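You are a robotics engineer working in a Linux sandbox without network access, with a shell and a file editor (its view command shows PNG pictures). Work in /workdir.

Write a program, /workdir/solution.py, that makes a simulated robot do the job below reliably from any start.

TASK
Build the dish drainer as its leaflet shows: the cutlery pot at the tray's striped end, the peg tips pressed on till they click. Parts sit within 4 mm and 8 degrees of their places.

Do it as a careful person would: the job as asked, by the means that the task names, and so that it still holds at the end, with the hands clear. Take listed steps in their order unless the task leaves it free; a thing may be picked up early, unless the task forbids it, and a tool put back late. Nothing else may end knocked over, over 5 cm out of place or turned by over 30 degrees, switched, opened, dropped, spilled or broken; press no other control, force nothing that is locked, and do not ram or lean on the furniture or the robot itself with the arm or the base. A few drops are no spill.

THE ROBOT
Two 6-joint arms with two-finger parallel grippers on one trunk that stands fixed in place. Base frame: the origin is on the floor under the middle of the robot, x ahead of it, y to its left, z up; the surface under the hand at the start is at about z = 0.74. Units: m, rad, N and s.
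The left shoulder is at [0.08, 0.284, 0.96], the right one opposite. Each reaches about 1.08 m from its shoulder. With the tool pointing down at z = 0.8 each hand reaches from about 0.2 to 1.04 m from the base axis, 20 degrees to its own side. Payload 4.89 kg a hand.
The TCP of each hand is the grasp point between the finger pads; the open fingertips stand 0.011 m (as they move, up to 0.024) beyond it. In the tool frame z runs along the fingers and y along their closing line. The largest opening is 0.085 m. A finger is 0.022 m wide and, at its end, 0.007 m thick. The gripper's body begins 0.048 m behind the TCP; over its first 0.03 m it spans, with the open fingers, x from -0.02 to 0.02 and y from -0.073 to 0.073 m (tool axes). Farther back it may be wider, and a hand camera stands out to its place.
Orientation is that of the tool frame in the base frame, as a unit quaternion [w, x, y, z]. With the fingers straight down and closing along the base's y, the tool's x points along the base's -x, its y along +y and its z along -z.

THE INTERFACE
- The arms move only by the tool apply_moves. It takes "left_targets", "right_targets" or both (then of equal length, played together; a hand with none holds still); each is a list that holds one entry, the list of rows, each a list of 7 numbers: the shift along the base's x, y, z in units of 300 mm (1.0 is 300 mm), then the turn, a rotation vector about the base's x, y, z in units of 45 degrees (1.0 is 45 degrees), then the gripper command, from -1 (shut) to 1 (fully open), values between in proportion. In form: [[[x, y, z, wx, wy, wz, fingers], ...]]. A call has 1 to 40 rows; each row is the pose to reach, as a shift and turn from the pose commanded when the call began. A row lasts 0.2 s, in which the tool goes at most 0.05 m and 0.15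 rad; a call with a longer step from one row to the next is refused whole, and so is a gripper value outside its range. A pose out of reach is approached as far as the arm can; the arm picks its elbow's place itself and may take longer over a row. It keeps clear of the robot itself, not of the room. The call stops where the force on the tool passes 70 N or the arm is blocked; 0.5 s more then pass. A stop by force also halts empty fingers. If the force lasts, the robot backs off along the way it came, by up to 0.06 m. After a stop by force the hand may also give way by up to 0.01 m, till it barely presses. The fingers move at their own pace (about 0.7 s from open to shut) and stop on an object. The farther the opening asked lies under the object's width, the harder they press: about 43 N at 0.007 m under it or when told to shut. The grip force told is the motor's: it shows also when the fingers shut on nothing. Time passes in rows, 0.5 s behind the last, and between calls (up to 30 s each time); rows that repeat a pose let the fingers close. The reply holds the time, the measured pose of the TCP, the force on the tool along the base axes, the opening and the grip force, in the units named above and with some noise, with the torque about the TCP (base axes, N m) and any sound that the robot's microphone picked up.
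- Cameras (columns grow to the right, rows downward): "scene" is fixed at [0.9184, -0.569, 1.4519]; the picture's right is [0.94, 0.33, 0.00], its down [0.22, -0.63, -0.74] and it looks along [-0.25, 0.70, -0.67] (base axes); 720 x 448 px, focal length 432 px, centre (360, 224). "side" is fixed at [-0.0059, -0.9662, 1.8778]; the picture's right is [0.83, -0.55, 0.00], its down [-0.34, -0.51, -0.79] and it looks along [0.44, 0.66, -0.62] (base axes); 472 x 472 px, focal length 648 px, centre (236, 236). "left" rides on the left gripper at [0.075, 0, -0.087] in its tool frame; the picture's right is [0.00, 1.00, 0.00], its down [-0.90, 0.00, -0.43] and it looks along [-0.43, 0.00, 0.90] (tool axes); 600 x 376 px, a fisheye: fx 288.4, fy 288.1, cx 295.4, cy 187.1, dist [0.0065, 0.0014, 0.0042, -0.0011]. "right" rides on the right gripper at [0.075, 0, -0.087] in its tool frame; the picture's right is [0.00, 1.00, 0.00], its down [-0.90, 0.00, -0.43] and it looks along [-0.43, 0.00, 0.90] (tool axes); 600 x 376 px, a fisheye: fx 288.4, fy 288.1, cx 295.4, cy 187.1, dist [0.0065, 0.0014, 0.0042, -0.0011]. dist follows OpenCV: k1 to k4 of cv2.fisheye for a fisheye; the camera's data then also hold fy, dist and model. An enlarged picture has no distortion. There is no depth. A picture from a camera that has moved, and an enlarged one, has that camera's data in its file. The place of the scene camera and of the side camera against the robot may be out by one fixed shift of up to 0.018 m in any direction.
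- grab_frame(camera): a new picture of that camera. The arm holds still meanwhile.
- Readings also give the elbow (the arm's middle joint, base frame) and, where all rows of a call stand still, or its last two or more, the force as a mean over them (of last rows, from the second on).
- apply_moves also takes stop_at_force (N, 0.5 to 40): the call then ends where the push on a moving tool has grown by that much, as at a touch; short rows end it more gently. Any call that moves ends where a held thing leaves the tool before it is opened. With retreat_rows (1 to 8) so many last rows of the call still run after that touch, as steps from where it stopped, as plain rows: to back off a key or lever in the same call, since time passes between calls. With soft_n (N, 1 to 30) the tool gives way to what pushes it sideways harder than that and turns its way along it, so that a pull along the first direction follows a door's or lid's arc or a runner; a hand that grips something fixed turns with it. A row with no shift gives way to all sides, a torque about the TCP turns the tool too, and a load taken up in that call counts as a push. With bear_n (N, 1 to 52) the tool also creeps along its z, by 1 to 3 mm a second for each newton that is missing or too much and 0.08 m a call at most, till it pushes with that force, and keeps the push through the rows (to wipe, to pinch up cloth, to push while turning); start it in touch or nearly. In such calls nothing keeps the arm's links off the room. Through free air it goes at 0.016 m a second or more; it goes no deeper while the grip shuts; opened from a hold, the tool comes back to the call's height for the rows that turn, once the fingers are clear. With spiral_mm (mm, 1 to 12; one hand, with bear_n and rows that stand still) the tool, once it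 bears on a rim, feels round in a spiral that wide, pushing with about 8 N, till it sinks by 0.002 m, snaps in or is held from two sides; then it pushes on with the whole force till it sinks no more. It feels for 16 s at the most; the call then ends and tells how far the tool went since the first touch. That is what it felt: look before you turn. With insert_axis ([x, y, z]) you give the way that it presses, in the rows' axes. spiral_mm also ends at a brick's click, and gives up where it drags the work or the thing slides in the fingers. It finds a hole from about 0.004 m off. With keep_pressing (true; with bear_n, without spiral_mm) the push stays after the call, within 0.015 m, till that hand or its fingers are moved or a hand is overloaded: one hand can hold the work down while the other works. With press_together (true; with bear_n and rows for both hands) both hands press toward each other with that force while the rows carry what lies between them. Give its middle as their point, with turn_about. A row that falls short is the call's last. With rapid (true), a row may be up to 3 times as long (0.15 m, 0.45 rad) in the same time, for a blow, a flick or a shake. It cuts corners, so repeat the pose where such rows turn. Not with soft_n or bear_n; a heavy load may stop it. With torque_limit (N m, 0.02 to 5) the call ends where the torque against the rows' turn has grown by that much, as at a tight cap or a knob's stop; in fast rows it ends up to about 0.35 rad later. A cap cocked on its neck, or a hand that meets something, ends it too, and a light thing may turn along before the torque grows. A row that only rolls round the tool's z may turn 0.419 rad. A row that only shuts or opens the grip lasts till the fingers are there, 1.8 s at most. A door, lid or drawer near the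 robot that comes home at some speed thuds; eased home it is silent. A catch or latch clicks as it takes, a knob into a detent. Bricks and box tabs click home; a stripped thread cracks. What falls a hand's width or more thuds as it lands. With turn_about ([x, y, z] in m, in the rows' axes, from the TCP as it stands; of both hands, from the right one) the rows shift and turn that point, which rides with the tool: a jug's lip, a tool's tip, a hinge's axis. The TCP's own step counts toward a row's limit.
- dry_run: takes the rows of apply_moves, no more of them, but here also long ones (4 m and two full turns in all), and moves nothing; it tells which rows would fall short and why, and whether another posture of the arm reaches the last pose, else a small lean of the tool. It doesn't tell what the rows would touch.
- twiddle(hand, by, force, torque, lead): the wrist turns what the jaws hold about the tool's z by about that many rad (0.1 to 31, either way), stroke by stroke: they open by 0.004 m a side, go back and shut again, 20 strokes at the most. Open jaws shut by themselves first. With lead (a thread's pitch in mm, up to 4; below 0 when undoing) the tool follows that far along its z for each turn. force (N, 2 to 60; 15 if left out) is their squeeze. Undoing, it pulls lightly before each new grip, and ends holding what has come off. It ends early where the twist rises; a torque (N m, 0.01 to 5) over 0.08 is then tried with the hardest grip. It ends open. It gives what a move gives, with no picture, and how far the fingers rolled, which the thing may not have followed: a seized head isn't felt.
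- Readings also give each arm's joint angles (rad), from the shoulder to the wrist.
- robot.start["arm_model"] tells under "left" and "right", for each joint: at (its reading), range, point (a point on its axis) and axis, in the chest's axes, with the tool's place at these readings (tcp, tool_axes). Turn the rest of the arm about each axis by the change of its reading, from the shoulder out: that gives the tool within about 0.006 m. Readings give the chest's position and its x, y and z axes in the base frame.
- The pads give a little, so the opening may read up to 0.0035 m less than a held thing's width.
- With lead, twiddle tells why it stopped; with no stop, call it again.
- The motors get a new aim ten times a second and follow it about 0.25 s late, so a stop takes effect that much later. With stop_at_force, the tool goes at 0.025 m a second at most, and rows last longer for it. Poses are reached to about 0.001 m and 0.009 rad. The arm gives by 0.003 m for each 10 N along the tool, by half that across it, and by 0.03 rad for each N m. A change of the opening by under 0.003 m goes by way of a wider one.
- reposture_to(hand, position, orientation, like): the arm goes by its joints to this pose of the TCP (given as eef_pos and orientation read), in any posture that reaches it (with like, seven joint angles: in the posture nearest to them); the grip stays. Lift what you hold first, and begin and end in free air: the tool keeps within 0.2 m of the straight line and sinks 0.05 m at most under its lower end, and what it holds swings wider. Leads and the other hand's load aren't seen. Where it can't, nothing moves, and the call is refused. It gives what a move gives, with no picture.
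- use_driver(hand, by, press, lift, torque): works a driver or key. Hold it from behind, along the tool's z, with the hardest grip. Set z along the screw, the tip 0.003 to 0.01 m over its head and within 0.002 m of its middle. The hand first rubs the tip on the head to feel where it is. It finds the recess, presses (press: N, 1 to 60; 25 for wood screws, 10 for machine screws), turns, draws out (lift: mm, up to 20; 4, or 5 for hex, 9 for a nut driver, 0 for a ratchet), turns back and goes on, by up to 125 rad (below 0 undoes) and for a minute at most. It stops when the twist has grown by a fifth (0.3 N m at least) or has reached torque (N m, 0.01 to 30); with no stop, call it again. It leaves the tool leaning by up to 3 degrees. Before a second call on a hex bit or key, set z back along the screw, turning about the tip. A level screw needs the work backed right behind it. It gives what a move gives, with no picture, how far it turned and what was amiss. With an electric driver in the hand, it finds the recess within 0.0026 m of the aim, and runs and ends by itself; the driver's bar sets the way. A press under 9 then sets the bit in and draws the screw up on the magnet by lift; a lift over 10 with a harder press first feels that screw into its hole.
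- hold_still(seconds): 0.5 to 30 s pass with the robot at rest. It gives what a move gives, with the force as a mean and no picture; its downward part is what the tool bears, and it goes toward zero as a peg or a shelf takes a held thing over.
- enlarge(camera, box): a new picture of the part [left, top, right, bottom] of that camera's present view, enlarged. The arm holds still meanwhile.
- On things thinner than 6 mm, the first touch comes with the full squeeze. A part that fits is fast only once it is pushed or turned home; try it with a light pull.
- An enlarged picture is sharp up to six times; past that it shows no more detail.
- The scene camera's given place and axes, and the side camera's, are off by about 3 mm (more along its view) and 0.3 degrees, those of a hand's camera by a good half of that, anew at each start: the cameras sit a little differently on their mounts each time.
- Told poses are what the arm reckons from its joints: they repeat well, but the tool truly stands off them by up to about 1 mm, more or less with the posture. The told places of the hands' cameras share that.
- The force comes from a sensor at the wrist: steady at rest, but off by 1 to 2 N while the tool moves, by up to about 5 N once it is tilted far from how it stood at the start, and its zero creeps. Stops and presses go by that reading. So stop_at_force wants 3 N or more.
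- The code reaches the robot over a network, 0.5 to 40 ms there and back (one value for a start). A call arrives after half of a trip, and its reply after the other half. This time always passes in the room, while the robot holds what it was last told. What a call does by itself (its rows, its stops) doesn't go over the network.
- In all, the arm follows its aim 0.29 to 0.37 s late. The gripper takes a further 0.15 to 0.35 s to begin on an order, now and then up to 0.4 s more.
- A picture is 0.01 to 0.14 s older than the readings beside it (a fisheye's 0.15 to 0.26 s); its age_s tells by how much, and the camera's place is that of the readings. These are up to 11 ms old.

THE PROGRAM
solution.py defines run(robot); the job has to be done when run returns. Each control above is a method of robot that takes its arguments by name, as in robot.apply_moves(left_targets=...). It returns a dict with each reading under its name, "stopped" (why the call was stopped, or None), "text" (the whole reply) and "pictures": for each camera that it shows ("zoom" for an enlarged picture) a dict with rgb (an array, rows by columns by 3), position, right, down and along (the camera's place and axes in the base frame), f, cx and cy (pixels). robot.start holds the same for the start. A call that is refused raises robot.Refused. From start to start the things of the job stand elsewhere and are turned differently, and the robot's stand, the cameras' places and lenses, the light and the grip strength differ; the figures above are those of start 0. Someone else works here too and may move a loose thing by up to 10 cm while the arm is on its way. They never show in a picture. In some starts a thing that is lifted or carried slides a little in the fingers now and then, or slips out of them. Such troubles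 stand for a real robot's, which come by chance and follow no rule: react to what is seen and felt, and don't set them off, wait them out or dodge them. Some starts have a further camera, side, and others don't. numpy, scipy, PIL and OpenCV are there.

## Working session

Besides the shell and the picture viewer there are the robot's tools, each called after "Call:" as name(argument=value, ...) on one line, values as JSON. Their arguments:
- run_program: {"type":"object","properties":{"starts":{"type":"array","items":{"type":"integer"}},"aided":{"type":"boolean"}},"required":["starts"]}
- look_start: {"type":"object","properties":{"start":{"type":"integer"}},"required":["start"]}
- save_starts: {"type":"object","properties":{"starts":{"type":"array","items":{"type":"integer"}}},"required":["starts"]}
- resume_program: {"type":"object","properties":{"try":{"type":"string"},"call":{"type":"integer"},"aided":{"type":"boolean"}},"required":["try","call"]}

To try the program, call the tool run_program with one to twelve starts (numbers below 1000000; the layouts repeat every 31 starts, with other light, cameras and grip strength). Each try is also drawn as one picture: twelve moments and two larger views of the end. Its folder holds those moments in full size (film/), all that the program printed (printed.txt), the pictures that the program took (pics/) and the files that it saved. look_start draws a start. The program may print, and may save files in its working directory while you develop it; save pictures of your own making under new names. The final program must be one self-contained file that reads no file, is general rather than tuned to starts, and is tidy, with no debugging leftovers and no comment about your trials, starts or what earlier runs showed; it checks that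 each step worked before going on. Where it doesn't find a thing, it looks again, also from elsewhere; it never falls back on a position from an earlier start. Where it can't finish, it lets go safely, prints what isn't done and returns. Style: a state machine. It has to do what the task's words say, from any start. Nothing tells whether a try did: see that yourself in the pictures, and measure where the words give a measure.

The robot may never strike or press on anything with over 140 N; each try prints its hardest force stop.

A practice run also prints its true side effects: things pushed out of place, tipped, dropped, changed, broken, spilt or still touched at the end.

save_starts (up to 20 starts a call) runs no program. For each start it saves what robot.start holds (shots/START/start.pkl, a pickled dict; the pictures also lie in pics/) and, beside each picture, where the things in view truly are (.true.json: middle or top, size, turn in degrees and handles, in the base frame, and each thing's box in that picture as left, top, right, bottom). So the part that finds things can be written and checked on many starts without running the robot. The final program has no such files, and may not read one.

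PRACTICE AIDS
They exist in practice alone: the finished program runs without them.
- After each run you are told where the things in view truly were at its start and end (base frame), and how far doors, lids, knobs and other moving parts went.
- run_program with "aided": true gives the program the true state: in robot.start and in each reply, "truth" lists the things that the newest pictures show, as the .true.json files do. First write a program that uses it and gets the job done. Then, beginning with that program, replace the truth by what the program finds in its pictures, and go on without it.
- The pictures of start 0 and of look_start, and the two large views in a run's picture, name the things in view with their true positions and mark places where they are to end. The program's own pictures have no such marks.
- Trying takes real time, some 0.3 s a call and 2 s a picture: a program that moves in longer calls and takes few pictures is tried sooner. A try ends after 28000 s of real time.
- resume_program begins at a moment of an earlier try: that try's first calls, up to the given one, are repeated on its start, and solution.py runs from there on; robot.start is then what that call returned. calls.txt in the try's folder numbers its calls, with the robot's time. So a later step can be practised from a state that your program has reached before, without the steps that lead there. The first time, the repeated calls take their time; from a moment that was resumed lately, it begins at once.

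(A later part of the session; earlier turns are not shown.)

```bash
cd /workdir && cat src/40_arms.py src/50_room.py
```

```text
# ------------------------------------------------------------------------------------ the arms

SHOULDER = np.array([0.06, 0.42, 0.96])
UPPER_ARM, FOREARM, WRIST_OFFSET, WRIST_LINK, TOOL_LENGTH = 0.425, 0.392, 0.134, 0.1, 0.242
FULL_STRETCH, ARM_RADIUS, WIDE_OPEN = 0.805, 0.075, 0.085


class Setback(Exception):
    """A step has not worked out."""


class Posture:
    """How an arm stands for a tool frame, or for each of a stack; the right mirrors the left."""

    def __init__(self, side, tools, spare):
        mirror = np.array([1, side, 1])
        place, x, z = (tools[..., :3, i] * mirror for i in (3, 0, 2))
        wrist = place - TOOL_LENGTH * z - SHOULDER
        offset = WRIST_OFFSET / np.maximum(norm(wrist[..., :2], axis=-1), WRIST_OFFSET)
        pan = np.arctan2(wrist[..., 1], wrist[..., 0]) + np.arcsin(offset)
        outward = np.stack([np.cos(pan), np.sin(pan), 0 * pan], -1)
        sideways = np.cross(Z, outward)
        link = unit(np.cross(z, sideways))
        end = wrist - WRIST_LINK * link + WRIST_OFFSET * sideways
        self.stretch = norm(end, axis=-1)
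        bend = np.arccos(np.clip((self.stretch ** 2 - UPPER_ARM ** 2 - FOREARM ** 2) / (2 * UPPER_ARM * FOREARM), -1, 1))
        lean = (np.arctan2(dot(end, outward), end[..., 2])
                - np.arctan2(FOREARM * np.sin(bend), UPPER_ARM + FOREARM * np.cos(bend)))
        pitch = lean + bend + np.arctan2(link[..., 2], dot(link, outward))
        elbow = UPPER_ARM * (np.sin(lean)[..., None] * outward + np.cos(lean)[..., None] * Z)
        self.roll = np.arctan2(dot(np.cross(link, x), z), -dot(link, x))
        self.outward = outward * mirror
        self.leftmost = (side * (np.stack([elbow, end, wrist])[..., 1] + SHOULDER[1])).max(0) + ARM_RADIUS
        self.possible = ((self.stretch < FULL_STRETCH + 0.008 * (1 - spare)) & (self.stretch > 0.2)
                         & (abs(self.roll) < 3.0 - 0.1 * spare) & (abs(dot(z, sideways)) < 0.93 - 0.05 * spare)
                         & (abs(pitch - 2.2) < 1.5 - 0.1 * spare) & (z[..., 2] < -0.35 - 0.1 * spare))


def downward(place, pitch=0.0):
    """A tool frame with the fingers down, or pitched ahead, and the camera on the robot's side."""
    return pose(place, np.multiply.outer(np.pi - pitch, Y))


def in_steps(frames, step):
    """The way from the first frame through the others, in steps of limited shift and turn."""
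    way = []
    for start, end in zip(frames, frames[1:]):
        shift, turn = end[:3, 3] - start[:3, 3], turn_between(start, end)
        n = int(max(norm(shift), 0.32 * norm(turn)) / step) + 1
        way += [shifted(turned(start, turn * k / n, start[:3, 3]), shift * k / n) for k in range(1, n + 1)]
    return np.array(way)


class Hand:
    """An arm with its gripper and camera, and the part that it holds."""

    def __init__(self, robot, name, side):
        self.robot, self.name, self.side = robot, name, side
        self.opening = WIDE_OPEN
        self.load = self.hold = self.held_width = None
        self.clicked = False
        self.note(robot.start)
        self.lens = robot.grab_frame(camera=name)["pictures"][name]
        self.mount = inv(self.tool) @ camera_frame(self.lens)

    def note(self, reply):
        w, x, y, z = reply[self.name + "_orientation"]
        self.tool = pose(reply[self.name + "_eef_pos"], Rotation.from_quat([x, y, z, w]).as_rotvec())
        self.width, self.stopped = reply[self.name + "_grip_width"], reply.get("stopped")
        self.clicked |= bool(re.search("heard.*(snap|click)", reply.get("text", "")))
        if self.load:
            self.load.frame = self.tool @ self.hold

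    @property
    def shape(self):
        return hand_shape(round(max(self.width, self.opening), 3))

    @property
    def bodies(self):
        """The gripper and its load, in the tool frame."""
        return [Body(self.shape, np.eye(4))] + ([Body(self.load.shape, self.hold)] if self.load else [])

    @property
    def corners(self):
        return np.vstack([apply(body.frame, body.shape.corners) for body in self.bodies])

    @property
    def dropped(self):
        return self.load is not None and self.width < 0.55 * self.held_width

    def posture(self, tools, spare=1):
        return Posture(self.side, tools, spare)

    def play(self, tools, **options):
        """Go through the tool frames, a row for each. Tell whether the last one was reached."""
        for first in range(0, len(tools), 22):
            rows = [np.r_[(tool - self.tool)[:3, 3] / 0.3, turn_between(self.tool, tool) / (45 * DEG),
                          2 * self.opening / WIDE_OPEN - 1].tolist() for tool in tools[first:first + 22]]
            self.note(self.robot.apply_moves(**{self.name + "_targets": [rows]}, **options))
            if self.dropped:
                raise Setback("the %s has slipped out of the fingers" % self.load.shape.name)
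            if self.stopped:
                return False
        return True

    def follow(self, *tools, step=0.044):
        if not self.play([*in_steps([self.tool, *tools], step), *[tools[-1]] * 3]):
            raise Setback("the %s arm was stopped: %s" % (self.name, self.stopped))

    def feel_to(self, tool, force, step=4 * MM):
        """Go slowly to a tool frame. Tell whether nothing pushed back with this force on the way."""
        return self.play(in_steps([self.tool, tool], step), stop_at_force=force)

    def press_down(self, force):
        self.play([self.tool] * 4, bear_n=force, insert_axis=[0, 0, -1])

    def height_over(self, tool):
        return self.tool[2, 3] - tool[2, 3]

    def open_to(self, opening):
        self.opening, self.load = min(opening, WIDE_OPEN), None
        self.play([self.tool] * 4)

    def carries(self, part):
        """From now on the part, where it is, goes with the hand."""
        self.load, self.hold, self.held_width = part, inv(self.tool) @ part.frame, self.width

    def let_go(self, room=FINGER_ROOM):
        """Open the fingers by so many mm, if they are shut, and draw them back."""
        self.open_to(self.opening or self.width + room * MM)
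        self.play(in_steps([self.tool, *[self.tool @ pose(-STANDOFF * Z)] * 4], 0.02))

    def sweep(self, goal):
        """Tool frames from here to the goal, in which the wrist rolls the way its range allows."""
        start = self.tool
        tilt = unit(np.cross(start[:3, 2], goal[:3, 2])) * angle(start[:3, 2], goal[:3, 2])
        shift, (first, last) = (goal - start)[:3, 3], self.posture(np.array([start, goal])).roll
        turn = max(abs(last - first), norm(turn_between(start, goal)))
        share = np.linspace(0, 1, int(max(norm(shift) / 0.036, turn / 0.11)) + 2)
        frames = pose(start[:3, 3] + np.outer(share, shift), np.outer(share, tilt)) @ shifted(start, -start[:3, 3])
        excess = self.posture(frames).roll - (first + share * (last - first))
        return frames @ pose(turn=np.outer(self.side * excess, Z))

    def pixels(self, tool, points):
        return np.column_stack(project(self.lens, apply(inv(tool @ self.mount), points)))

    def sees(self, tool, points):
        """Which of the points the camera would see from a tool frame, past the fingers and the load."""
        pixels, size = self.pixels(tool, points), np.array(self.lens["rgb"].shape[1::-1])
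        local, eye = apply(inv(tool), points), self.mount[:3, 3]
        seen = (abs(pixels - size / 2) < size / 2 - 12).all(1)
        seen &= ~behind_boxes(local, eye, self.shape.boxes[:FINGER_BOXES], 1 * MM)
        if self.load:
            seen &= ~Body(self.load.shape, self.hold).hides(local, eye, 0)
        return seen

    def picture(self, points=None):
        """The whole picture, or the part of it round the points, enlarged."""
        if points is None:
            return self.robot.grab_frame(camera=self.name)["pictures"][self.name]
        size = np.array(self.lens["rgb"].shape[1::-1])
        pixels = np.clip(self.pixels(self.tool, points), 0, size)
        side = int(np.clip(np.ptp(pixels, axis=0).max() + 40, 110, size[1]))
        corner = np.clip((pixels.min(0) + pixels.max(0) - side) / 2, 0, size - side).astype(int)
        return self.robot.enlarge(camera=self.name, box=np.r_[corner, corner + side].tolist())["pictures"]["zoom"]

    def view(self, points=None):
        fingers = [apply(self.tool, box_points(box, 12 * MM)) for box in self.shape.boxes[:FINGER_BOXES]]
        return View(self.picture(points), self.tool @ self.mount, fingers)

    def calibrate(self):
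        """Learn from the finger pads in its picture how the camera truly sits on the hand."""
        corrections, eye = [], pose(self.mount[:3, 3])
        for opening in (0.04, 0.06, WIDE_OPEN):
            self.open_to(opening)
            pads = Body(pads_shape((opening + self.width) / 2), np.eye(4))
            views = [View(self.picture(apply(self.tool, pads.skin)), self.mount)]
            starts = pose([(x, y, 0) for x in span(3 * MM, 1.5 * MM) for y in span(3 * MM, 1.5 * MM)])
            found = best_fit(views, [pads], starts, looseness((5, 5, 5), (0.2, 0.2, 0.2)), axes=eye,
                             reaches=(2 * MM, 1 * MM, 0.7 * MM))
            if found.share > 0.65:
                corrections.append(np.r_[found.motion[:3, 3], turn_between(np.eye(4), found.motion)])
        if corrections:
            self.mount = inv(pose(*np.mean(corrections, 0).reshape(2, 3))) @ self.mount
        return bool(corrections)
# ------------------------------------------------------------------------- the room and the plans

Plan = namedtuple("Plan", "cost hand part grip pick hold goal")
STANDOFF, PINCH, EASY_REACH = 50 * MM, 8 * MM, 0.84
SKEWS = (0, -15, 15, -25, 25, -32, 32)
PITCHES = (0, -10, 10, -20, 20, -30, 30, -38, 38, -45, 45, -52, 52)


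def gap(shape, frame, cloud, enough=0.03):
    """How far a shape in this frame stays from a cloud of points, up to a distance that is enough."""
    local = apply(inv(frame), cloud)
    local = local[(abs(local - shape.centre) < shape.size / 2 + enough).all(1)]
    return min(enough, box_distance(local, shape.boxes).min()) if len(local) else enough


def closing_lines(part, grip):
    """The directions, all about level, along which the fingers can shut on a grip of a part."""
    if grip.axis is None:
        spine = part.frame[:3, 2]
        level = unit(np.cross(spine, Z if abs(spine[2]) < 0.98 else X))
        lines = Rotation.from_rotvec(np.outer(np.arange(24) * 15 * DEG, spine)).apply(level)
        return lines[abs(lines[:, 2]) < 0.2]
    line = rotate(part.frame, grip.axis)
    return [line, -line] if abs(line[2]) < 0.72 else []


class Room:
    """The table, the wall at its left end and the things on it."""

    def __init__(self):
        self.level, self.wall, self.front = 0.74, 0.52, None
        self.bodies, self.lost = [], []

    def group(self, body):
        return [body] + [rider for rider in self.bodies + self.lost if rider.base is body]

    def move(self, body, motion):
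        for member in self.group(body):
            member.frame = motion @ member.frame

    def lower_to_table(self, body):
        self.move(body, pose((self.level - body.skin[:, 2].min()) * Z))

    def lose(self, body):
        body.base = None
        for member in self.group(body):
            self.bodies.remove(member)
            self.lost.append(member)

    def regain(self, body, frame):
        self.move(body, frame @ inv(body.frame))
        for member in self.group(body):
            self.lost.remove(member)
            self.bodies.append(member)

    def taken(self, body):
        """Whether a body would reach into one of the known ones."""
        return any(other.distance(body.skin).min() < -3 * MM or body.distance(other.skin).min() < -3 * MM
                   for other in self.bodies if other.shape is not LEAFLET)

    def places(self, near=None):
        """Points all over the table, or only those near a point."""
        places = grid(np.array([self.front + 0.42, self.wall - 0.62, self.level]), 0.42, 0.62, 4 * MM)
        return places if near is None else places[norm((places - near)[:, :2], axis=1) < 0.25]

    def all(self, shape):
        return [body for body in self.bodies if body.shape is shape]

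    def cloud(self, *ignored):
        return np.vstack([np.zeros((0, 3)), *(body.skin for body in self.bodies + self.lost if body not in ignored)])

    def relief(self):
        """A function that tells the height of the table, or of what stands on it, under points."""
        def cells(points):
            return np.clip(points[..., :2] / (2 * MM) + (0.5, 400.5), 0, 799).astype(np.int32)
        heights = np.full((800, 800), self.level, np.float32)
        boxes = [box for body in self.bodies for box in apply(body.frame, body.shape.corners).reshape(-1, 8, 3)]
        for box in sorted(boxes, key=lambda box: box[:, 2].max()):
            cv2.fillConvexPoly(heights, cv2.convexHull(cells(box)), box[:, 2].max())
        return lambda points: heights.T[tuple(np.moveaxis(cells(points), -1, 0))]

    def leeway(self, body):
        """How far a body may be off from where it was seen."""
        if body.base:
            return IN_SOCKET if body.base.shape is BLOCK else IN_HOLE if body.shape.slender else IN_SEAT
        return ON_TABLE if body.frame[2, 2] > 0.9995 and body.frame[2, 3] < self.level + 2.5 * MM else TUMBLED

    def hand_gap(self, shape, tool, cloud):
        """The room that a hand has at a tool frame and on its way there along the fingers."""
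        wall = self.wall - apply(tool, shape.skin)[:, 1].max()
        return min(wall, *(gap(shape, tool @ pose(-back * Z), cloud, 0.01) for back in (0, 0.02, STANDOFF)))

    def reachable(self, hand, shape, tools, lift):
        """Whether a hand gets to each of the tool frames, back from it and up from it."""
        fine = apply(tools, shape.corners)[..., 2].min(1) > self.level + 1 * MM
        for nearby in (tools, tools @ pose(-STANDOFF * Z), shifted(tools, lift * Z)):
            posture = hand.posture(nearby)
            fine &= posture.possible & (posture.leftmost < self.wall)
        return fine

    def picks(self, part, grip, rough):
        """Tool frames for a grip of a part, how each then holds it, and their costs.

        Rough ones also meet the part's faces askew; it squares itself as the fingers shut.
        """
        skews, pitches = np.array(list(itertools.product(SKEWS if rough else [0], PITCHES))).T * DEG
        leans = pose(turn=np.outer(pitches, Y)) @ pose((PINCH - fingertip(grip.width)) * Z)
        tools = squared = np.zeros((0, 4, 4))
        for line in closing_lines(part, grip):
            down = unit(line * line[2] - Z)
            upright = axes_pose(apply(part.frame, grip.centre), np.cross(line, down), line, down)
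            tools = np.concatenate([tools, upright @ pose(turn=np.outer(skews, X)) @ leans])
            squared = np.concatenate([squared, upright @ leans])
        fingertips = np.vstack([hand_shape(width).corners for width in (grip.width, grip.opening)])
        lowest = apply(tools, fingertips[fingertips[:, 2] > 0])[..., 2].min(1)
        for frames in (tools, squared):
            frames[:, 2, 3] += np.maximum(0, self.level + 1.5 * MM - lowest)
        costs = grip.cost + 20 * abs(skews) + 6 * abs(pitches)
        return tools, inv(squared) @ part.frame, np.resize(costs, len(tools))

    def plan(self, hands, part, goals, rough=False, lift=0.03, limit=25):
        """The cheapest way for one of the hands to take a part to one of the goal frames, if any."""
        around_pick, around_goal = self.cloud(part), self.cloud(*self.group(part))
        bulk = part.shape.skin * (Z if part.shape.round else 1)
        goals, likes = (np.array(column) for column in zip(*itertools.product(goals, part.shape.symmetries)))
        ends, best = goals @ inv(likes), None
        for (rank, hand), grip in itertools.product(enumerate(hands), part.shape.grips):
            if 3 * rank + grip.cost > limit:
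                continue
            shape, shutting = hand_shape(grip.opening), hand_shape(grip.width + 3 * MM)
            picks, holds, costs = self.picks(part, grip, rough)
            costs += 3 * rank + 0.15 * abs(hand.posture(picks).roll)
            costs[~self.reachable(hand, shape, picks, 0.03)] = np.inf
            for i in np.argsort(costs):
                if costs[i] > limit:
                    break
                cost = costs[i] + crowding(self.hand_gap(shape, picks[i], around_pick))
                if cost > limit or min(gap(shape, picks[i], part.skin), gap(shutting, inv(holds[i]), bulk)) < 0.5 * MM:
                    continue
                places = ends @ inv(holds[i])
                totals = cost + 0.15 * abs(hand.posture(places).roll) + 3 * angle(places[:, :3, 2], -Z)
                totals[~self.reachable(hand, shutting, places, lift)] = np.inf
                for k in np.argsort(totals):
                    if totals[k] > limit:
                        break
                    total = totals[k] + crowding(self.hand_gap(shape, places[k], around_goal))
                    if total < limit:
                        best = Plan(total, hand, part, grip, picks[i], holds[i] @ likes[k], goals[k])
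                        limit = total - 0.1
        return best

    def on_free_spot(self, part, hand, rests):
        """The frames in which a part is just over a free spot, in one of these ways and at any heading."""
        turns = pose(self.free_spot(part, hand) + 4 * MM * Z, np.outer(np.arange(12) * 30 * DEG, Z))
        return np.concatenate([turns @ part.shape.set_down(rest) for rest in rests])

    def relay(self, hands, part, seat):
        """A plan to lay a part down so that it can go to its seat from there."""
        now, handy = part.frame, []
        for part.frame in self.on_free_spot(part, hands[0], part.shape.safe_rests[:1]):
            if self.plan(hands, part, seat.goals, lift=seat.entry + 0.03, limit=11 if part.shape.slender else 4):
                handy.append(part.frame)
        part.frame = now
        return self.plan(hands, part, handy, rough=True) if handy else None

    def turn_over(self, hands, part):
        """A plan to lay a part down in the open, as nearly upright as it can be in one go."""
        rests = sorted(part.shape.safe_rests + part.shape.brinks, key=lambda rest: -rest[2, 2])
        plans = (self.plan(hands, part, self.on_free_spot(part, hands[0], [rest]), rough=True) for rest in rests)
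        return next(filter(None, plans), None)

    def can_place(self, hand, goal, lift):
        """Whether a hand can bring its load, as it holds it, to a goal frame."""
        shape, tool = hand_shape(round(min(hand.width + FINGER_ROOM * MM, WIDE_OPEN), 3)), goal @ inv(hand.hold)
        posture = hand.posture(shifted(tool, np.outer([0, lift], Z)), spare=0)
        return posture.possible.all() and self.hand_gap(shape, tool, self.cloud(hand.load)) > -2 * MM

    def unloading(self, hand):
        """A frame on a free spot in which a hand can put down its load as it holds it."""
        part = hand.load
        goals = self.on_free_spot(part, hand, part.shape.safe_rests)
        goals = goals[self.reachable(hand, hand.shape, goals @ inv(hand.hold), 0.03)]
        as_it_hangs = self.on_free_spot(part, hand, [part.frame])[0]
        return min(goals, key=lambda goal: norm(turn_between(part.frame, goal)), default=as_it_hangs)

    def clearance(self, hand):
        """A function that tells how much room a hand and its load have at a tool frame."""
        cloud, moving, corners = self.cloud(hand.load), hand.bodies, hand.corners
        return lambda tool: min(apply(tool, corners)[:, 2].min() - self.level,
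                                *(gap(body.shape, tool @ body.frame, cloud) for body in moving))

    def route(self, hand, goal):
        """The lowest free way for a hand and its load: up, across and down to the goal."""
        start, sweep, room_at, corners = hand.tool, hand.sweep(goal), self.clearance(hand), hand.corners

        def drawn_in(tools):
            tools = tools.copy()
            from_ends = np.minimum(*(norm(tools[:, :3, 3] - end[:3, 3], axis=1) for end in (start, goal)))
            for _ in range(3):
                posture = hand.posture(tools)
                leftmost = np.maximum(posture.leftmost, apply(tools, corners)[..., 1].max(1))
                tools[:, 1, 3] -= np.maximum(0, leftmost + 0.02 - self.wall) * ramp(from_ends, 0.01, 0.12)
                tools[:, :3, 3] -= posture.outward * np.maximum(0, posture.stretch - FULL_STRETCH)[:, None]
            return tools

        at_start, at_goal = (min(room_at(end), 5 * MM) - 2 * MM for end in (start, goal))
        for level in sweep[:, 2, 3].min() + np.arange(0, 0.4, 0.015):
            across = sweep.copy()
            across[:, 2, 3] = np.maximum(across[:, 2, 3], level)
            up, across, down = (drawn_in(leg) for leg in (in_steps([start, across[0]], 0.03), across,
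                                                          in_steps([across[-1], across[-1], goal], 0.03)))
            if (all(room_at(tool) > 0.02 for tool in in_steps([across[0], *across], 0.022))
                    and all(room_at(tool) > at_start for tool in up) and all(room_at(tool) > at_goal for tool in down)):
                return [*up, *across, *down]
        raise Setback("the %s hand has no free way" % hand.name)

    def viewpoint(self, hand, tool, points):
        """The free tool frame near this one, and not under it, that shows most of the points."""
        offsets = np.array(list(itertools.product(span(0.08, 0.02), span(0.08, 0.02), np.arange(0, 0.13, 0.015))))
        tools, room_at = shifted(tool, offsets), self.clearance(hand)
        posture = hand.posture(tools)
        merit = np.array([hand.sees(frame, points).mean() for frame in tools]) - norm(offsets * (2, 2, 1), axis=1)
        if hand.load and hand.load.shape.round:
            foot = apply(hand.hold, 6 * MM * np.array([X, Y, -X, -Y]))
            behind = foot + unit(foot - hand.mount[:3, 3])
            for body in self.bodies:
                if body.base and body.shape.colour == hand.load.shape.colour:
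                    merit -= [0.2 * body.hides(apply(frame, behind), apply(frame, hand.mount[:3, 3]), 2 * MM).mean()
                              for frame in tools]
        for i in np.argsort(-merit):
            if posture.possible[i] and posture.leftmost[i] < self.wall and room_at(tools[i]) > 8 * MM:
                return tools[i]
        return tool

    def lookout(self, hand, point, offset):
        """The free tool frame that faces a point from as near to this offset from it as can be."""
        wanted = np.r_[point[:2], self.level] + offset
        places = grid(wanted, 0.42, 0.42, 0.03)
        places = places[np.argsort(norm(places - wanted, axis=1))]
        tools = downward(places, np.clip(np.arctan2(point[0] - places[:, 0], offset[2]) - 0.2, 0, 0.7))
        posture, room_at = hand.posture(tools), self.clearance(hand)
        for tool in tools[posture.possible & (posture.leftmost < self.wall - 0.02)]:
            if room_at(tool) > 0.025:
                return tool
        raise Setback("the %s hand finds no place to look from" % hand.name)

    def free_spot(self, part, hand):
        """A place on the table, handy for a hand, where a part can lie turned any way."""
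        cloud, radius = self.cloud(part)[::3, :2], norm(part.shape.size) / 2
        spots = np.array([(x, y, self.level) for x in np.arange(self.front + 0.08, 0.9, 0.02)
                          for y in np.arange(-0.26, self.wall - 0.19, 0.02)])
        space = np.array([norm(cloud - spot[:2], axis=1).min() for spot in spots]) - radius
        far = np.maximum(0, norm((spots - SHOULDER * (1, hand.side, 1))[:, :2], axis=1) - 0.75)
        return spots[np.argmin(far + 0.1 * norm(spots - part.centre, axis=1) - 3 * np.minimum(space, 0.04))]

    def tray_shift(self, assembly, places):
        """The free shift of the tray that best brings each hand's places within its easy reach."""
        tray, cloud = assembly[0], self.cloud(*assembly)
        shifts = np.array([(x, y, 0) for x in np.arange(-0.36, 0.041, 0.02) for y in span(0.2, 0.01)])
        costs = 0.15 * norm(shifts, axis=1) + 0.015 * (norm(shifts, axis=1) > MM)
        for hand in {hand for hand, _ in places}:
            points = np.array([place for worker, place in places if worker is hand])
            reach = norm((points + shifts[:, None] - SHOULDER * (1, hand.side, 1))[..., :2], axis=2)
            costs += np.maximum(0, reach.max(1) - EASY_REACH)
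        corners, now = apply(tray.frame, TRAY.corners), gap(TRAY, tray.frame, cloud) - 1 * MM
        for shift in shifts[np.argsort(costs)]:
            if norm(shift) < MM:
                break
            way = in_steps([tray.frame, shifted(tray.frame, shift)], 0.015)
            if (corners[:, 0].min() + shift[0] > self.front + 0.01 and gap(TRAY, way[-1], cloud) > min(now, 0.028)
                    and all(gap(TRAY, frame, cloud) > min(now, 0.015) for frame in way)):
                return shift
        return None


def crowding(room):
    """The cost of having only so much room round the hand."""
    return np.inf if room < 2 * MM else 4 * ramp(room, 9 * MM, 2 * MM) ** 2
```

```bash
cd /workdir && cat src/60_finding.py src/90_debug.py
```

```text
# ------------------------------------------------------------------------------ finding things

RECOGNISED, CERTAIN = 0.6, 0.85
FAR_TO_NEAR = (6 * MM, 3 * MM, 1.5 * MM, 1 * MM)


def table_edge(views, start, along, outward):
    """The first point, going outward from the start, on a long straight edge of the table, or None."""
    edge = Shape("table edge")
    edge.line(-along / MM, along / MM, Z, Z, 5)
    edge.box((-1, 1), (-1, 1), (-3, -1))
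    places = start + np.outer(np.arange(0, 0.42, 2 * MM), outward)
    scores = edge_scores(views, Body(edge, np.eye(4)), pose(places), 2 * MM)
    first = np.argmax(scores > 0.72 * scores.max())
    return places[first + scores[first:first + 4].argmax()] if scores.max() > 0.3 else None


def find_surroundings(room, views):
    """Find the wall, the table's front edge and the leaflets. Tell whether the first two showed."""
    wall = table_edge(views, np.array([0.76, 0.48, room.level]), 0.3 * X, Y)
    front = table_edge(views, np.array([0.6, 0.05, room.level]), 0.45 * Y, -X)
    if wall is None or front is None:
        return False
    room.wall, room.front = wall[1], front[0]
    board = Body(LEAFLET, np.eye(4))
    places = grid(np.array([room.front + 0.62, -0.2, room.level]), 0.1, 0.6, 0.012)
    frames = np.vstack([pose(places, turn * Z) for turn in span(12 * DEG, 3 * DEG)])
    scores = edge_scores([view for view in views if view.eye[0] > 0.45], board, frames, 9 * MM)
    while scores.max() > 0.35:
        frame = frames[scores.argmax()]
        room.bodies.append(board.moved(frame))
        scores[abs(frames[:, 1, 3] - frame[1, 3]) < LEAFLET.size[1]] = 0
    return True


def settled(relief, body, motions):
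    """The motions, each with the tilt and the rise by which a body comes to rest on the relief."""
    low, high = body.skin.min(0), body.skin.max(0)
    inset = np.minimum((high - low) / 2, 5 * MM) * (1, 1, 0)
    sole = box_points(np.array([low + inset, np.r_[high[:2], low[2]] - inset]), 8 * MM)
    sole = np.unique(sole, axis=0)
    pitch, roll = (Y, X) if (high - low) @ (X - Y) > 0 else (X, Y)
    slopes = np.arcsin(np.minimum(np.array([5, 10, 16, 24, 32, 42, 54, 66]) * MM / max(high - low), 0.9))
    tilts = [0 * Z, *np.outer(np.r_[slopes, -slopes], pitch), *np.outer([0.2, -0.2, 0.45, -0.45], roll)]
    tilts = np.array([turned(np.eye(4), tilt, body.centre) for tilt in tilts])
    rested = []
    for chunk in np.array_split(motions, len(motions) // 2000 + 1):
        soles = (apply(chunk, apply(tilt, sole)) for tilt in tilts)
        rises = np.array([(relief(points) - points[..., 2]).max(1) for points in soles])
        best = (rises + 1.5 * MM * (np.arange(len(tilts)) > 0)[:, None]).argmin(0)
        rested.append(pose(np.outer(np.choose(best, rises), Z)) @ chunk @ tilts[best])
    return np.concatenate(rested)


def merits(views, body, motions, tolerance):
    """For each motion of a body, how well it suits the colours and the edges of the pictures."""
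    marks = apply(motions, apply(body.frame, body.shape.coloured))
    return 0.5 * colour_at(views, marks, body.shape.colour, [0]).mean(1) + edge_scores(views, body, motions, tolerance)


def best_motions(views, body, motions, count):
    """The motions of most merit, all unlike."""
    if not len(motions):
        return []
    scores, ends, chosen = merits(views, body, motions, 3.2 * MM), apply(motions, body.skin[[0, -1]]), []
    while len(chosen) < count and scores.max() > 0.45:
        best = scores.argmax()
        chosen.append(motions[best])
        scores[norm(ends - ends[best], axis=2).max(1) < 14 * MM] = 0
    return chosen


def colour_round(views, shape, centres):
    """How much of a part's colour shows just beyond its reach from each centre."""
    ring = rotate(pose(turn=np.outer(np.arange(8) * 45 * DEG, Z)), 0.65 * norm(shape.size) * X)
    return colour_at(views, centres[:, None] + ring, shape.colour, [0]).mean(1)


def standing_frames(room, views, shape, places):
    """Likely frames of a part that stands upright on the table."""
    body = Body(shape, np.eye(4))
    return best_motions(views, body, coloured_motions(views, body, places, [0], room.bodies), 10)


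def lying_frames(room, views, shape, places):
    """Likely frames of a part that lies on any of its faces, on the table or on other things."""
    frames, relief = [], room.relief()
    for body in (Body(shape, rest) for rest in shape.rests):
        motions = coloured_motions(views, body, places, np.arange(0, 0.06, 0.012), room.bodies)
        if len(motions):
            frames += [motion @ body.frame for motion in best_motions(views, body, settled(relief, body, motions), 24)]
    return frames


def propped_frames(room, views, shape, places):
    """Likely frames of a part that leans or hangs at any angle, by a random search that closes in."""
    spots = np.vstack([places[::3] + height * Z for height in np.arange(0, 0.15, 5 * MM)])
    spots = spots[colour_at(views, spots, shape.colour, [0], 0) > 0.6]
    spots = spots[sum(colour_at([view], spots, shape.colour, [0], 0) for view in views) > 1.5]
    spots = spots[colour_round(views, shape, spots) < 0.55]
    for other in room.bodies:
        spots = spots[other.distance(spots) > 0]
    body, frames = Body(shape, shape.safe_rests[0]), []
    if not len(spots):
        return frames
    pool = pose(DICE.choice(spots, 60000), Rotation.random(60000, DICE).as_rotvec()) @ pose(-body.centre)
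    pool = pool[np.argsort(-merits(views, body, pool, 7 * MM))[:3000]]
    while len(pool) and len(frames) < 24:
        near = norm(apply(pool, body.centre[None])[:, 0] - apply(pool[0], body.centre), axis=1) < 0.04
        motions, pool = pool[near], pool[~near]
        for spread in (6 * MM, 5 * MM, 4 * MM, 3 * MM):
            shifts, turns = DICE.normal(0, spread / 2, (2, 3000, 3))
            motions = (DICE.choice(motions[:60], 3000) @ pose(body.centre + shifts, 4 * turns / norm(shape.size))
                       @ pose(-body.centre))
            motions = motions[np.argsort(-merits(views, body, motions, spread))]
        frames += [motion @ body.frame for motion in best_motions(views, body, motions[:300], 3) or motions[:1]]
    return frames


def sightings(room, views, body, frames, loose):
    """The frames near these, the likeliest first, in which a lost body shows with all that rides on it."""
    fits = [best_fit(views, room.group(body), [frame @ inv(body.frame)], loose, room.bodies,
                     reaches=(6 * MM, 3 * MM, 2 * MM)) for frame in frames]
    fits = [found for found in fits if found.share > RECOGNISED and not room.taken(body.moved(found.motion))]
    return [found.motion @ body.frame for found in sorted(fits, key=lambda found: 8 / found.seen - found.share)]


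def beyond_doubt(views, bodies, motion, others):
    """Whether edges and colour show the bodies after a motion, granting each view a small error."""
    others = [other for other in others if other not in bodies]
    bodies = [body.moved(motion) for body in bodies]
    fits = [fit([view], bodies, BETWEEN_VIEWS, others, reaches=(1.5 * MM, 1 * MM)) for view in views]
    share = sum(found.share * found.seen for found in fits) / (sum(found.seen for found in fits) + 5)
    body = bodies[0]
    colour = colour_at(views, apply(body.frame, body.shape.coloured), body.shape.colour, [0]).mean()
    return share + 0.25 * max(0, colour - colour_round(views, body.shape, body.centre[None])[0]) > CERTAIN


def track(room, views, bodies, loose, axes=None):
    """Fit bodies that are about where they were. Return the fit, or None if they do not show."""
    axes = pose(bodies[0].centre) if axes is None else axes
    half_turn = [turned(np.eye(4), np.pi * Z, bodies[0].centre)] * (bodies[0].shape is RAIL and loose is ON_TABLE)
    found = best_fit(views, bodies, [np.eye(4), *half_turn], loose, room.bodies, axes=axes,
                     reaches=(2 * MM, 1.5 * MM, 1 * MM))
    nudges = [size * loose * way for way in np.eye(6) if loose @ way > (2 * DEG if way[3:].any() else 3 * MM)
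              for size in (-0.5, 0.5, -1, 1, -2, 2)]
    for good_enough, tries in ((0.92, [np.zeros(6)]), (0.75, nudges)):
        if found.share < good_enough:
            starts = [axes @ pose(nudge[:3], nudge[3:]) @ inv(axes) for nudge in tries] + half_turn
            other = best_fit(views, bodies, starts, loose, room.bodies, axes=axes, reaches=FAR_TO_NEAR)
            if other.share > found.share + 0.05 and other.share * other.seen > 0.9 * found.share * found.seen:
                found = other
    return found if found.share > RECOGNISED else None


def gone(room, views, body):
    """Whether near pictures show the place where a body was, and not the body."""
    views = [view for view in views if norm(body.centre - view.eye) < 0.42]
    whole = sum(len(outline(body, view.eye)[0]) for view in views)
    found = fit(views, [body], room.leeway(body), room.bodies, reaches=(5 * MM, 3 * MM, 2 * MM))
    return found.seen > 0.5 * whole and found.share < 0.5
# ======================================================================== DEBUG (dev builds only)
import sys, pickle, time, traceback, builtins
np.set_printoptions(precision=1, suppress=True, linewidth=200)
_LOG = open("log.txt", "w"); _N = [0]; _J = []; _OUT = []
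def log(*a): builtins.print(*a, file=_LOG, flush=True)
def print(*a): log("PRINT", *a); _OUT.append(" ".join(map(str, a))[:110])
def _show(f): return "%s r%s" % (f[:3, 3] * 1000, Rotation.from_matrix(f[:3, :3]).as_euler("ZYX") / DEG)
def _overlay(view, bodies, others):
    im = view.lens["rgb"][:, :, ::-1].copy()
    p, a, c = visible_edges(view, bodies, others)
    if len(p):
        o, s = nearby_edges(view, p, a, c, 1 * MM); ok = ((abs(o) < 0.25 * MM + view.pixel_size(p)[:, None]) & (s > 0.4)).any(1)
        for u, v, k in zip(*view.pixels(p), ok): cv2.circle(im, (int(u * 16), int(v * 16)), 12, (255, 0, 0) if k else (0, 0, 255), -1, cv2.LINE_AA, 4)
    return im
def _pack(bs): return [(b.shape.name, b.frame.copy()) for b in bs]
_vi = View.__init__
def _view_init(self, picture, frame, covers=()):
    _vi(self, picture, frame, covers); _N[0] += 1; self.n = _N[0]
    pickle.dump(({k: (cv2.imencode(".png", v)[1] if k == "rgb" else v) for k, v in picture.items()}, frame, [np.float32(c) for c in covers]), open("v%03d.pkl" % self.n, "wb"))
View.__init__ = _view_init
_track = track; _T = []
def track(room, views, bodies, loose, *a, **k):
    r = _track(room, views, bodies, loose, *a, **k); b = bodies[0]
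    _T.append(([v.n for v in views], _pack(bodies), _pack([o for o in room.bodies if o not in bodies]), loose, a, r and tuple(r), _J[0].robot.truth))
    pickle.dump(_T, open("tracks.pkl", "wb"))
    log("   track#%d v%d %s(%d)" % (len(_T) - 1, views[-1].n, b.shape.name, len(bodies)), r and "share %.2f n%d d%s t%s -> %s" % (r.share, r.seen, (b.moved(r.motion).centre - b.centre) * 1000, turn_between(np.eye(4), r.motion) / DEG, _show(r.motion @ b.frame)))
    return r
_sightings = sightings; _S = []
def sightings(room, views, body, frames, loose):
    t = time.time(); r = _sightings(room, views, body, frames, loose)
    _S.append(([v.n for v in views], _pack(room.group(body)), _pack(room.bodies), (room.level, room.wall, room.front), len(views), loose is TUMBLED, r, _J[0].robot.truth)); pickle.dump(_S, open("sightings.pkl", "wb"))
    log("   find#%d v%d" % (len(_S) - 1, views[-1].n), body.shape.name, len(r), r and _show(r[0]), "%.1fs" % (time.time() - t)); return r
_gone = gone
def gone(room, views, body):
    vs = [view for view in views if norm(body.centre - view.eye) < 0.42]; whole = sum(len(outline(body, view.eye)[0]) for view in vs)
    f = fit(vs, [body], room.leeway(body), room.bodies, reaches=(5 * MM, 3 * MM, 2 * MM)); r = _gone(room, views, body)
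    if r or len(views) > 1 or (f.seen > 0.5 * whole and f.share < 0.7): log("   gone v%d" % views[-1].n, body.shape.name, r, "%.2f %d/%d" % (f.share, f.seen, whole))
    return r
_best_fit = best_fit
def best_fit(views, bodies, starts, loose, others=(), **k):
    r = _best_fit(views, bodies, starts, loose, others, **k); who = sys._getframe(1).f_code.co_name
    if who in ("confirm", "locate_load"):
        _T.append(([v.n for v in views], _pack(bodies), _pack([o for o in others if o not in bodies]), loose, (), tuple(r), _J[0].robot.truth)); pickle.dump(_T, open("tracks.pkl", "wb"))
        log("   %s#%d v%d %s starts %d share %.2f n%d" % (who, len(_T) - 1, views[-1].n, bodies[0].shape.name, len(starts), r.share, r.seen), _show(r.motion @ bodies[0].frame))
    if who == "calibrate": log("   calibrate %.2f" % r.share, _show(r.motion))
    return r
class _Robot:
    def __init__(s, r): s.r = r; s.start = r.start; s.Refused = r.Refused; s.n = 0; s.truth = None; s.t = {}
    def __getattr__(s, name):
        def call(**k):
            t = time.time(); o = getattr(s.r, name)(**k); s.n += 1; s.t[name] = s.t.get(name, 0) + time.time() - t
            if name != "apply_moves": s.truth = o.get("truth")
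            if name == "apply_moves":
                h = "left" if "left_targets" in k else "right"
                extra = [l for l in o["text"].split("\n") if not l.startswith(("left_", "right_", "chest", "time", "left joints", "right joints"))]
                log("     c%d t%.0f %s n%d" % (s.n, o["time"], h[0], len(k[h + "_targets"][0])), " ".join("%s=%s" % (a[:6], b) for a, b in k.items() if "targets" not in a and "axis" not in a), np.array(o[h + "_eef_pos"]) * 1000, "F", np.array(o[h + "_ft_force"]), "w%.1f g%.0f" % (o[h + "_grip_width"] * 1000, o[h + "_gripper_force"]), *[e[:200] for e in extra])
            return o
        return call
def _wrap(name):
    f = getattr(Job, name)
    def g(self):
        log(name.upper(), self.part.shape.name if self.part and name != "choose" else ""); t = time.time()
        r = f(self)
        if name == "choose" and r == self.approach:
            p = self.plan; log("   plan %s %s cost %.1f grip %s tilt %.0f %s %.1fs goal %s" % (self.part.shape.name, p.hand.name, p.cost, p.grip.centre * 1000, angle(p.pick[:3, 2], -Z) / DEG, self.errand.__name__, time.time() - t, _show(p.goal)))
        if name == "survey": log("   room", self.room.level, self.room.wall, self.room.front, *[_show(b.frame) for b in self.room.all(LEAFLET)])
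        if name in ("check",): log("   OFF", _show(inv(self.seat.frame) @ self.part.frame))
        return r
    g.__name__ = name; setattr(Job, name, g)
_names = list(Job.__dict__)
for _n in _names[_names.index("get_ready"):]:
    if not _n.startswith("_"): _wrap(_n)
FORCE = {"pot": 0.6, "divider": 1, "tip": 0.6, "bearer": 0.35, "rail": 0.35}
_play = Hand.play; _D = {}; _rng = []
def _forced(self, tools, **k):
    n = self.load.shape.name if self.load else None
    if n in FORCE and not k:
        if not _rng: _rng.append(np.random.default_rng(int(abs(sum(self.robot.start["left_eef_pos"])) * 1e5) + int(self.lens["rgb"].mean() * 1000)))
        if n not in _D: _D[n] = int(_rng[0].integers(5, 30)) if _rng[0].random() < FORCE[n] else 10 ** 9
        if _D[n] < len(tools):
            i = _D[n]; _D[n] = 10 ** 9; w = 2 * min(self.width + 0.012, 0.085) / WIDE_OPEN - 1; tools = [*tools[:i + 3], *[tools[min(i + 2, len(tools) - 1)]] * 2]
            rows = [np.r_[(t - self.tool)[:3, 3] / 0.3, turn_between(self.tool, t) / (45 * DEG), -1 if a < i else w].tolist() for a, t in enumerate(tools)]
            self.note(self.robot.apply_moves(**{self.name + "_targets": [rows]})); print("FORCED", n, i)
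            return _play(self, [self.tool] * 5)
        _D[n] -= len(tools) - 3
    return _play(self, tools, **k)
Hand.play = _forced
def run(robot):
    t = time.time(); j = Job(_Robot(robot)); _J.append(j)
    try: j.run()
    except Exception: log(traceback.format_exc()); _OUT.append(traceback.format_exc()[-500:])
    builtins.print("\n".join([o[11:80] if o.startswith("Setback") else o[:50] for o in dict.fromkeys(_OUT) if "is built" not in o and "slipped" not in o][:7])); builtins.print("seated", sum(bool(s.part) for s in j.seats), "calls", j.robot.n, "%.0fs" % (time.time() - t), {k[:4]: round(v) for k, v in j.robot.t.items()})
```

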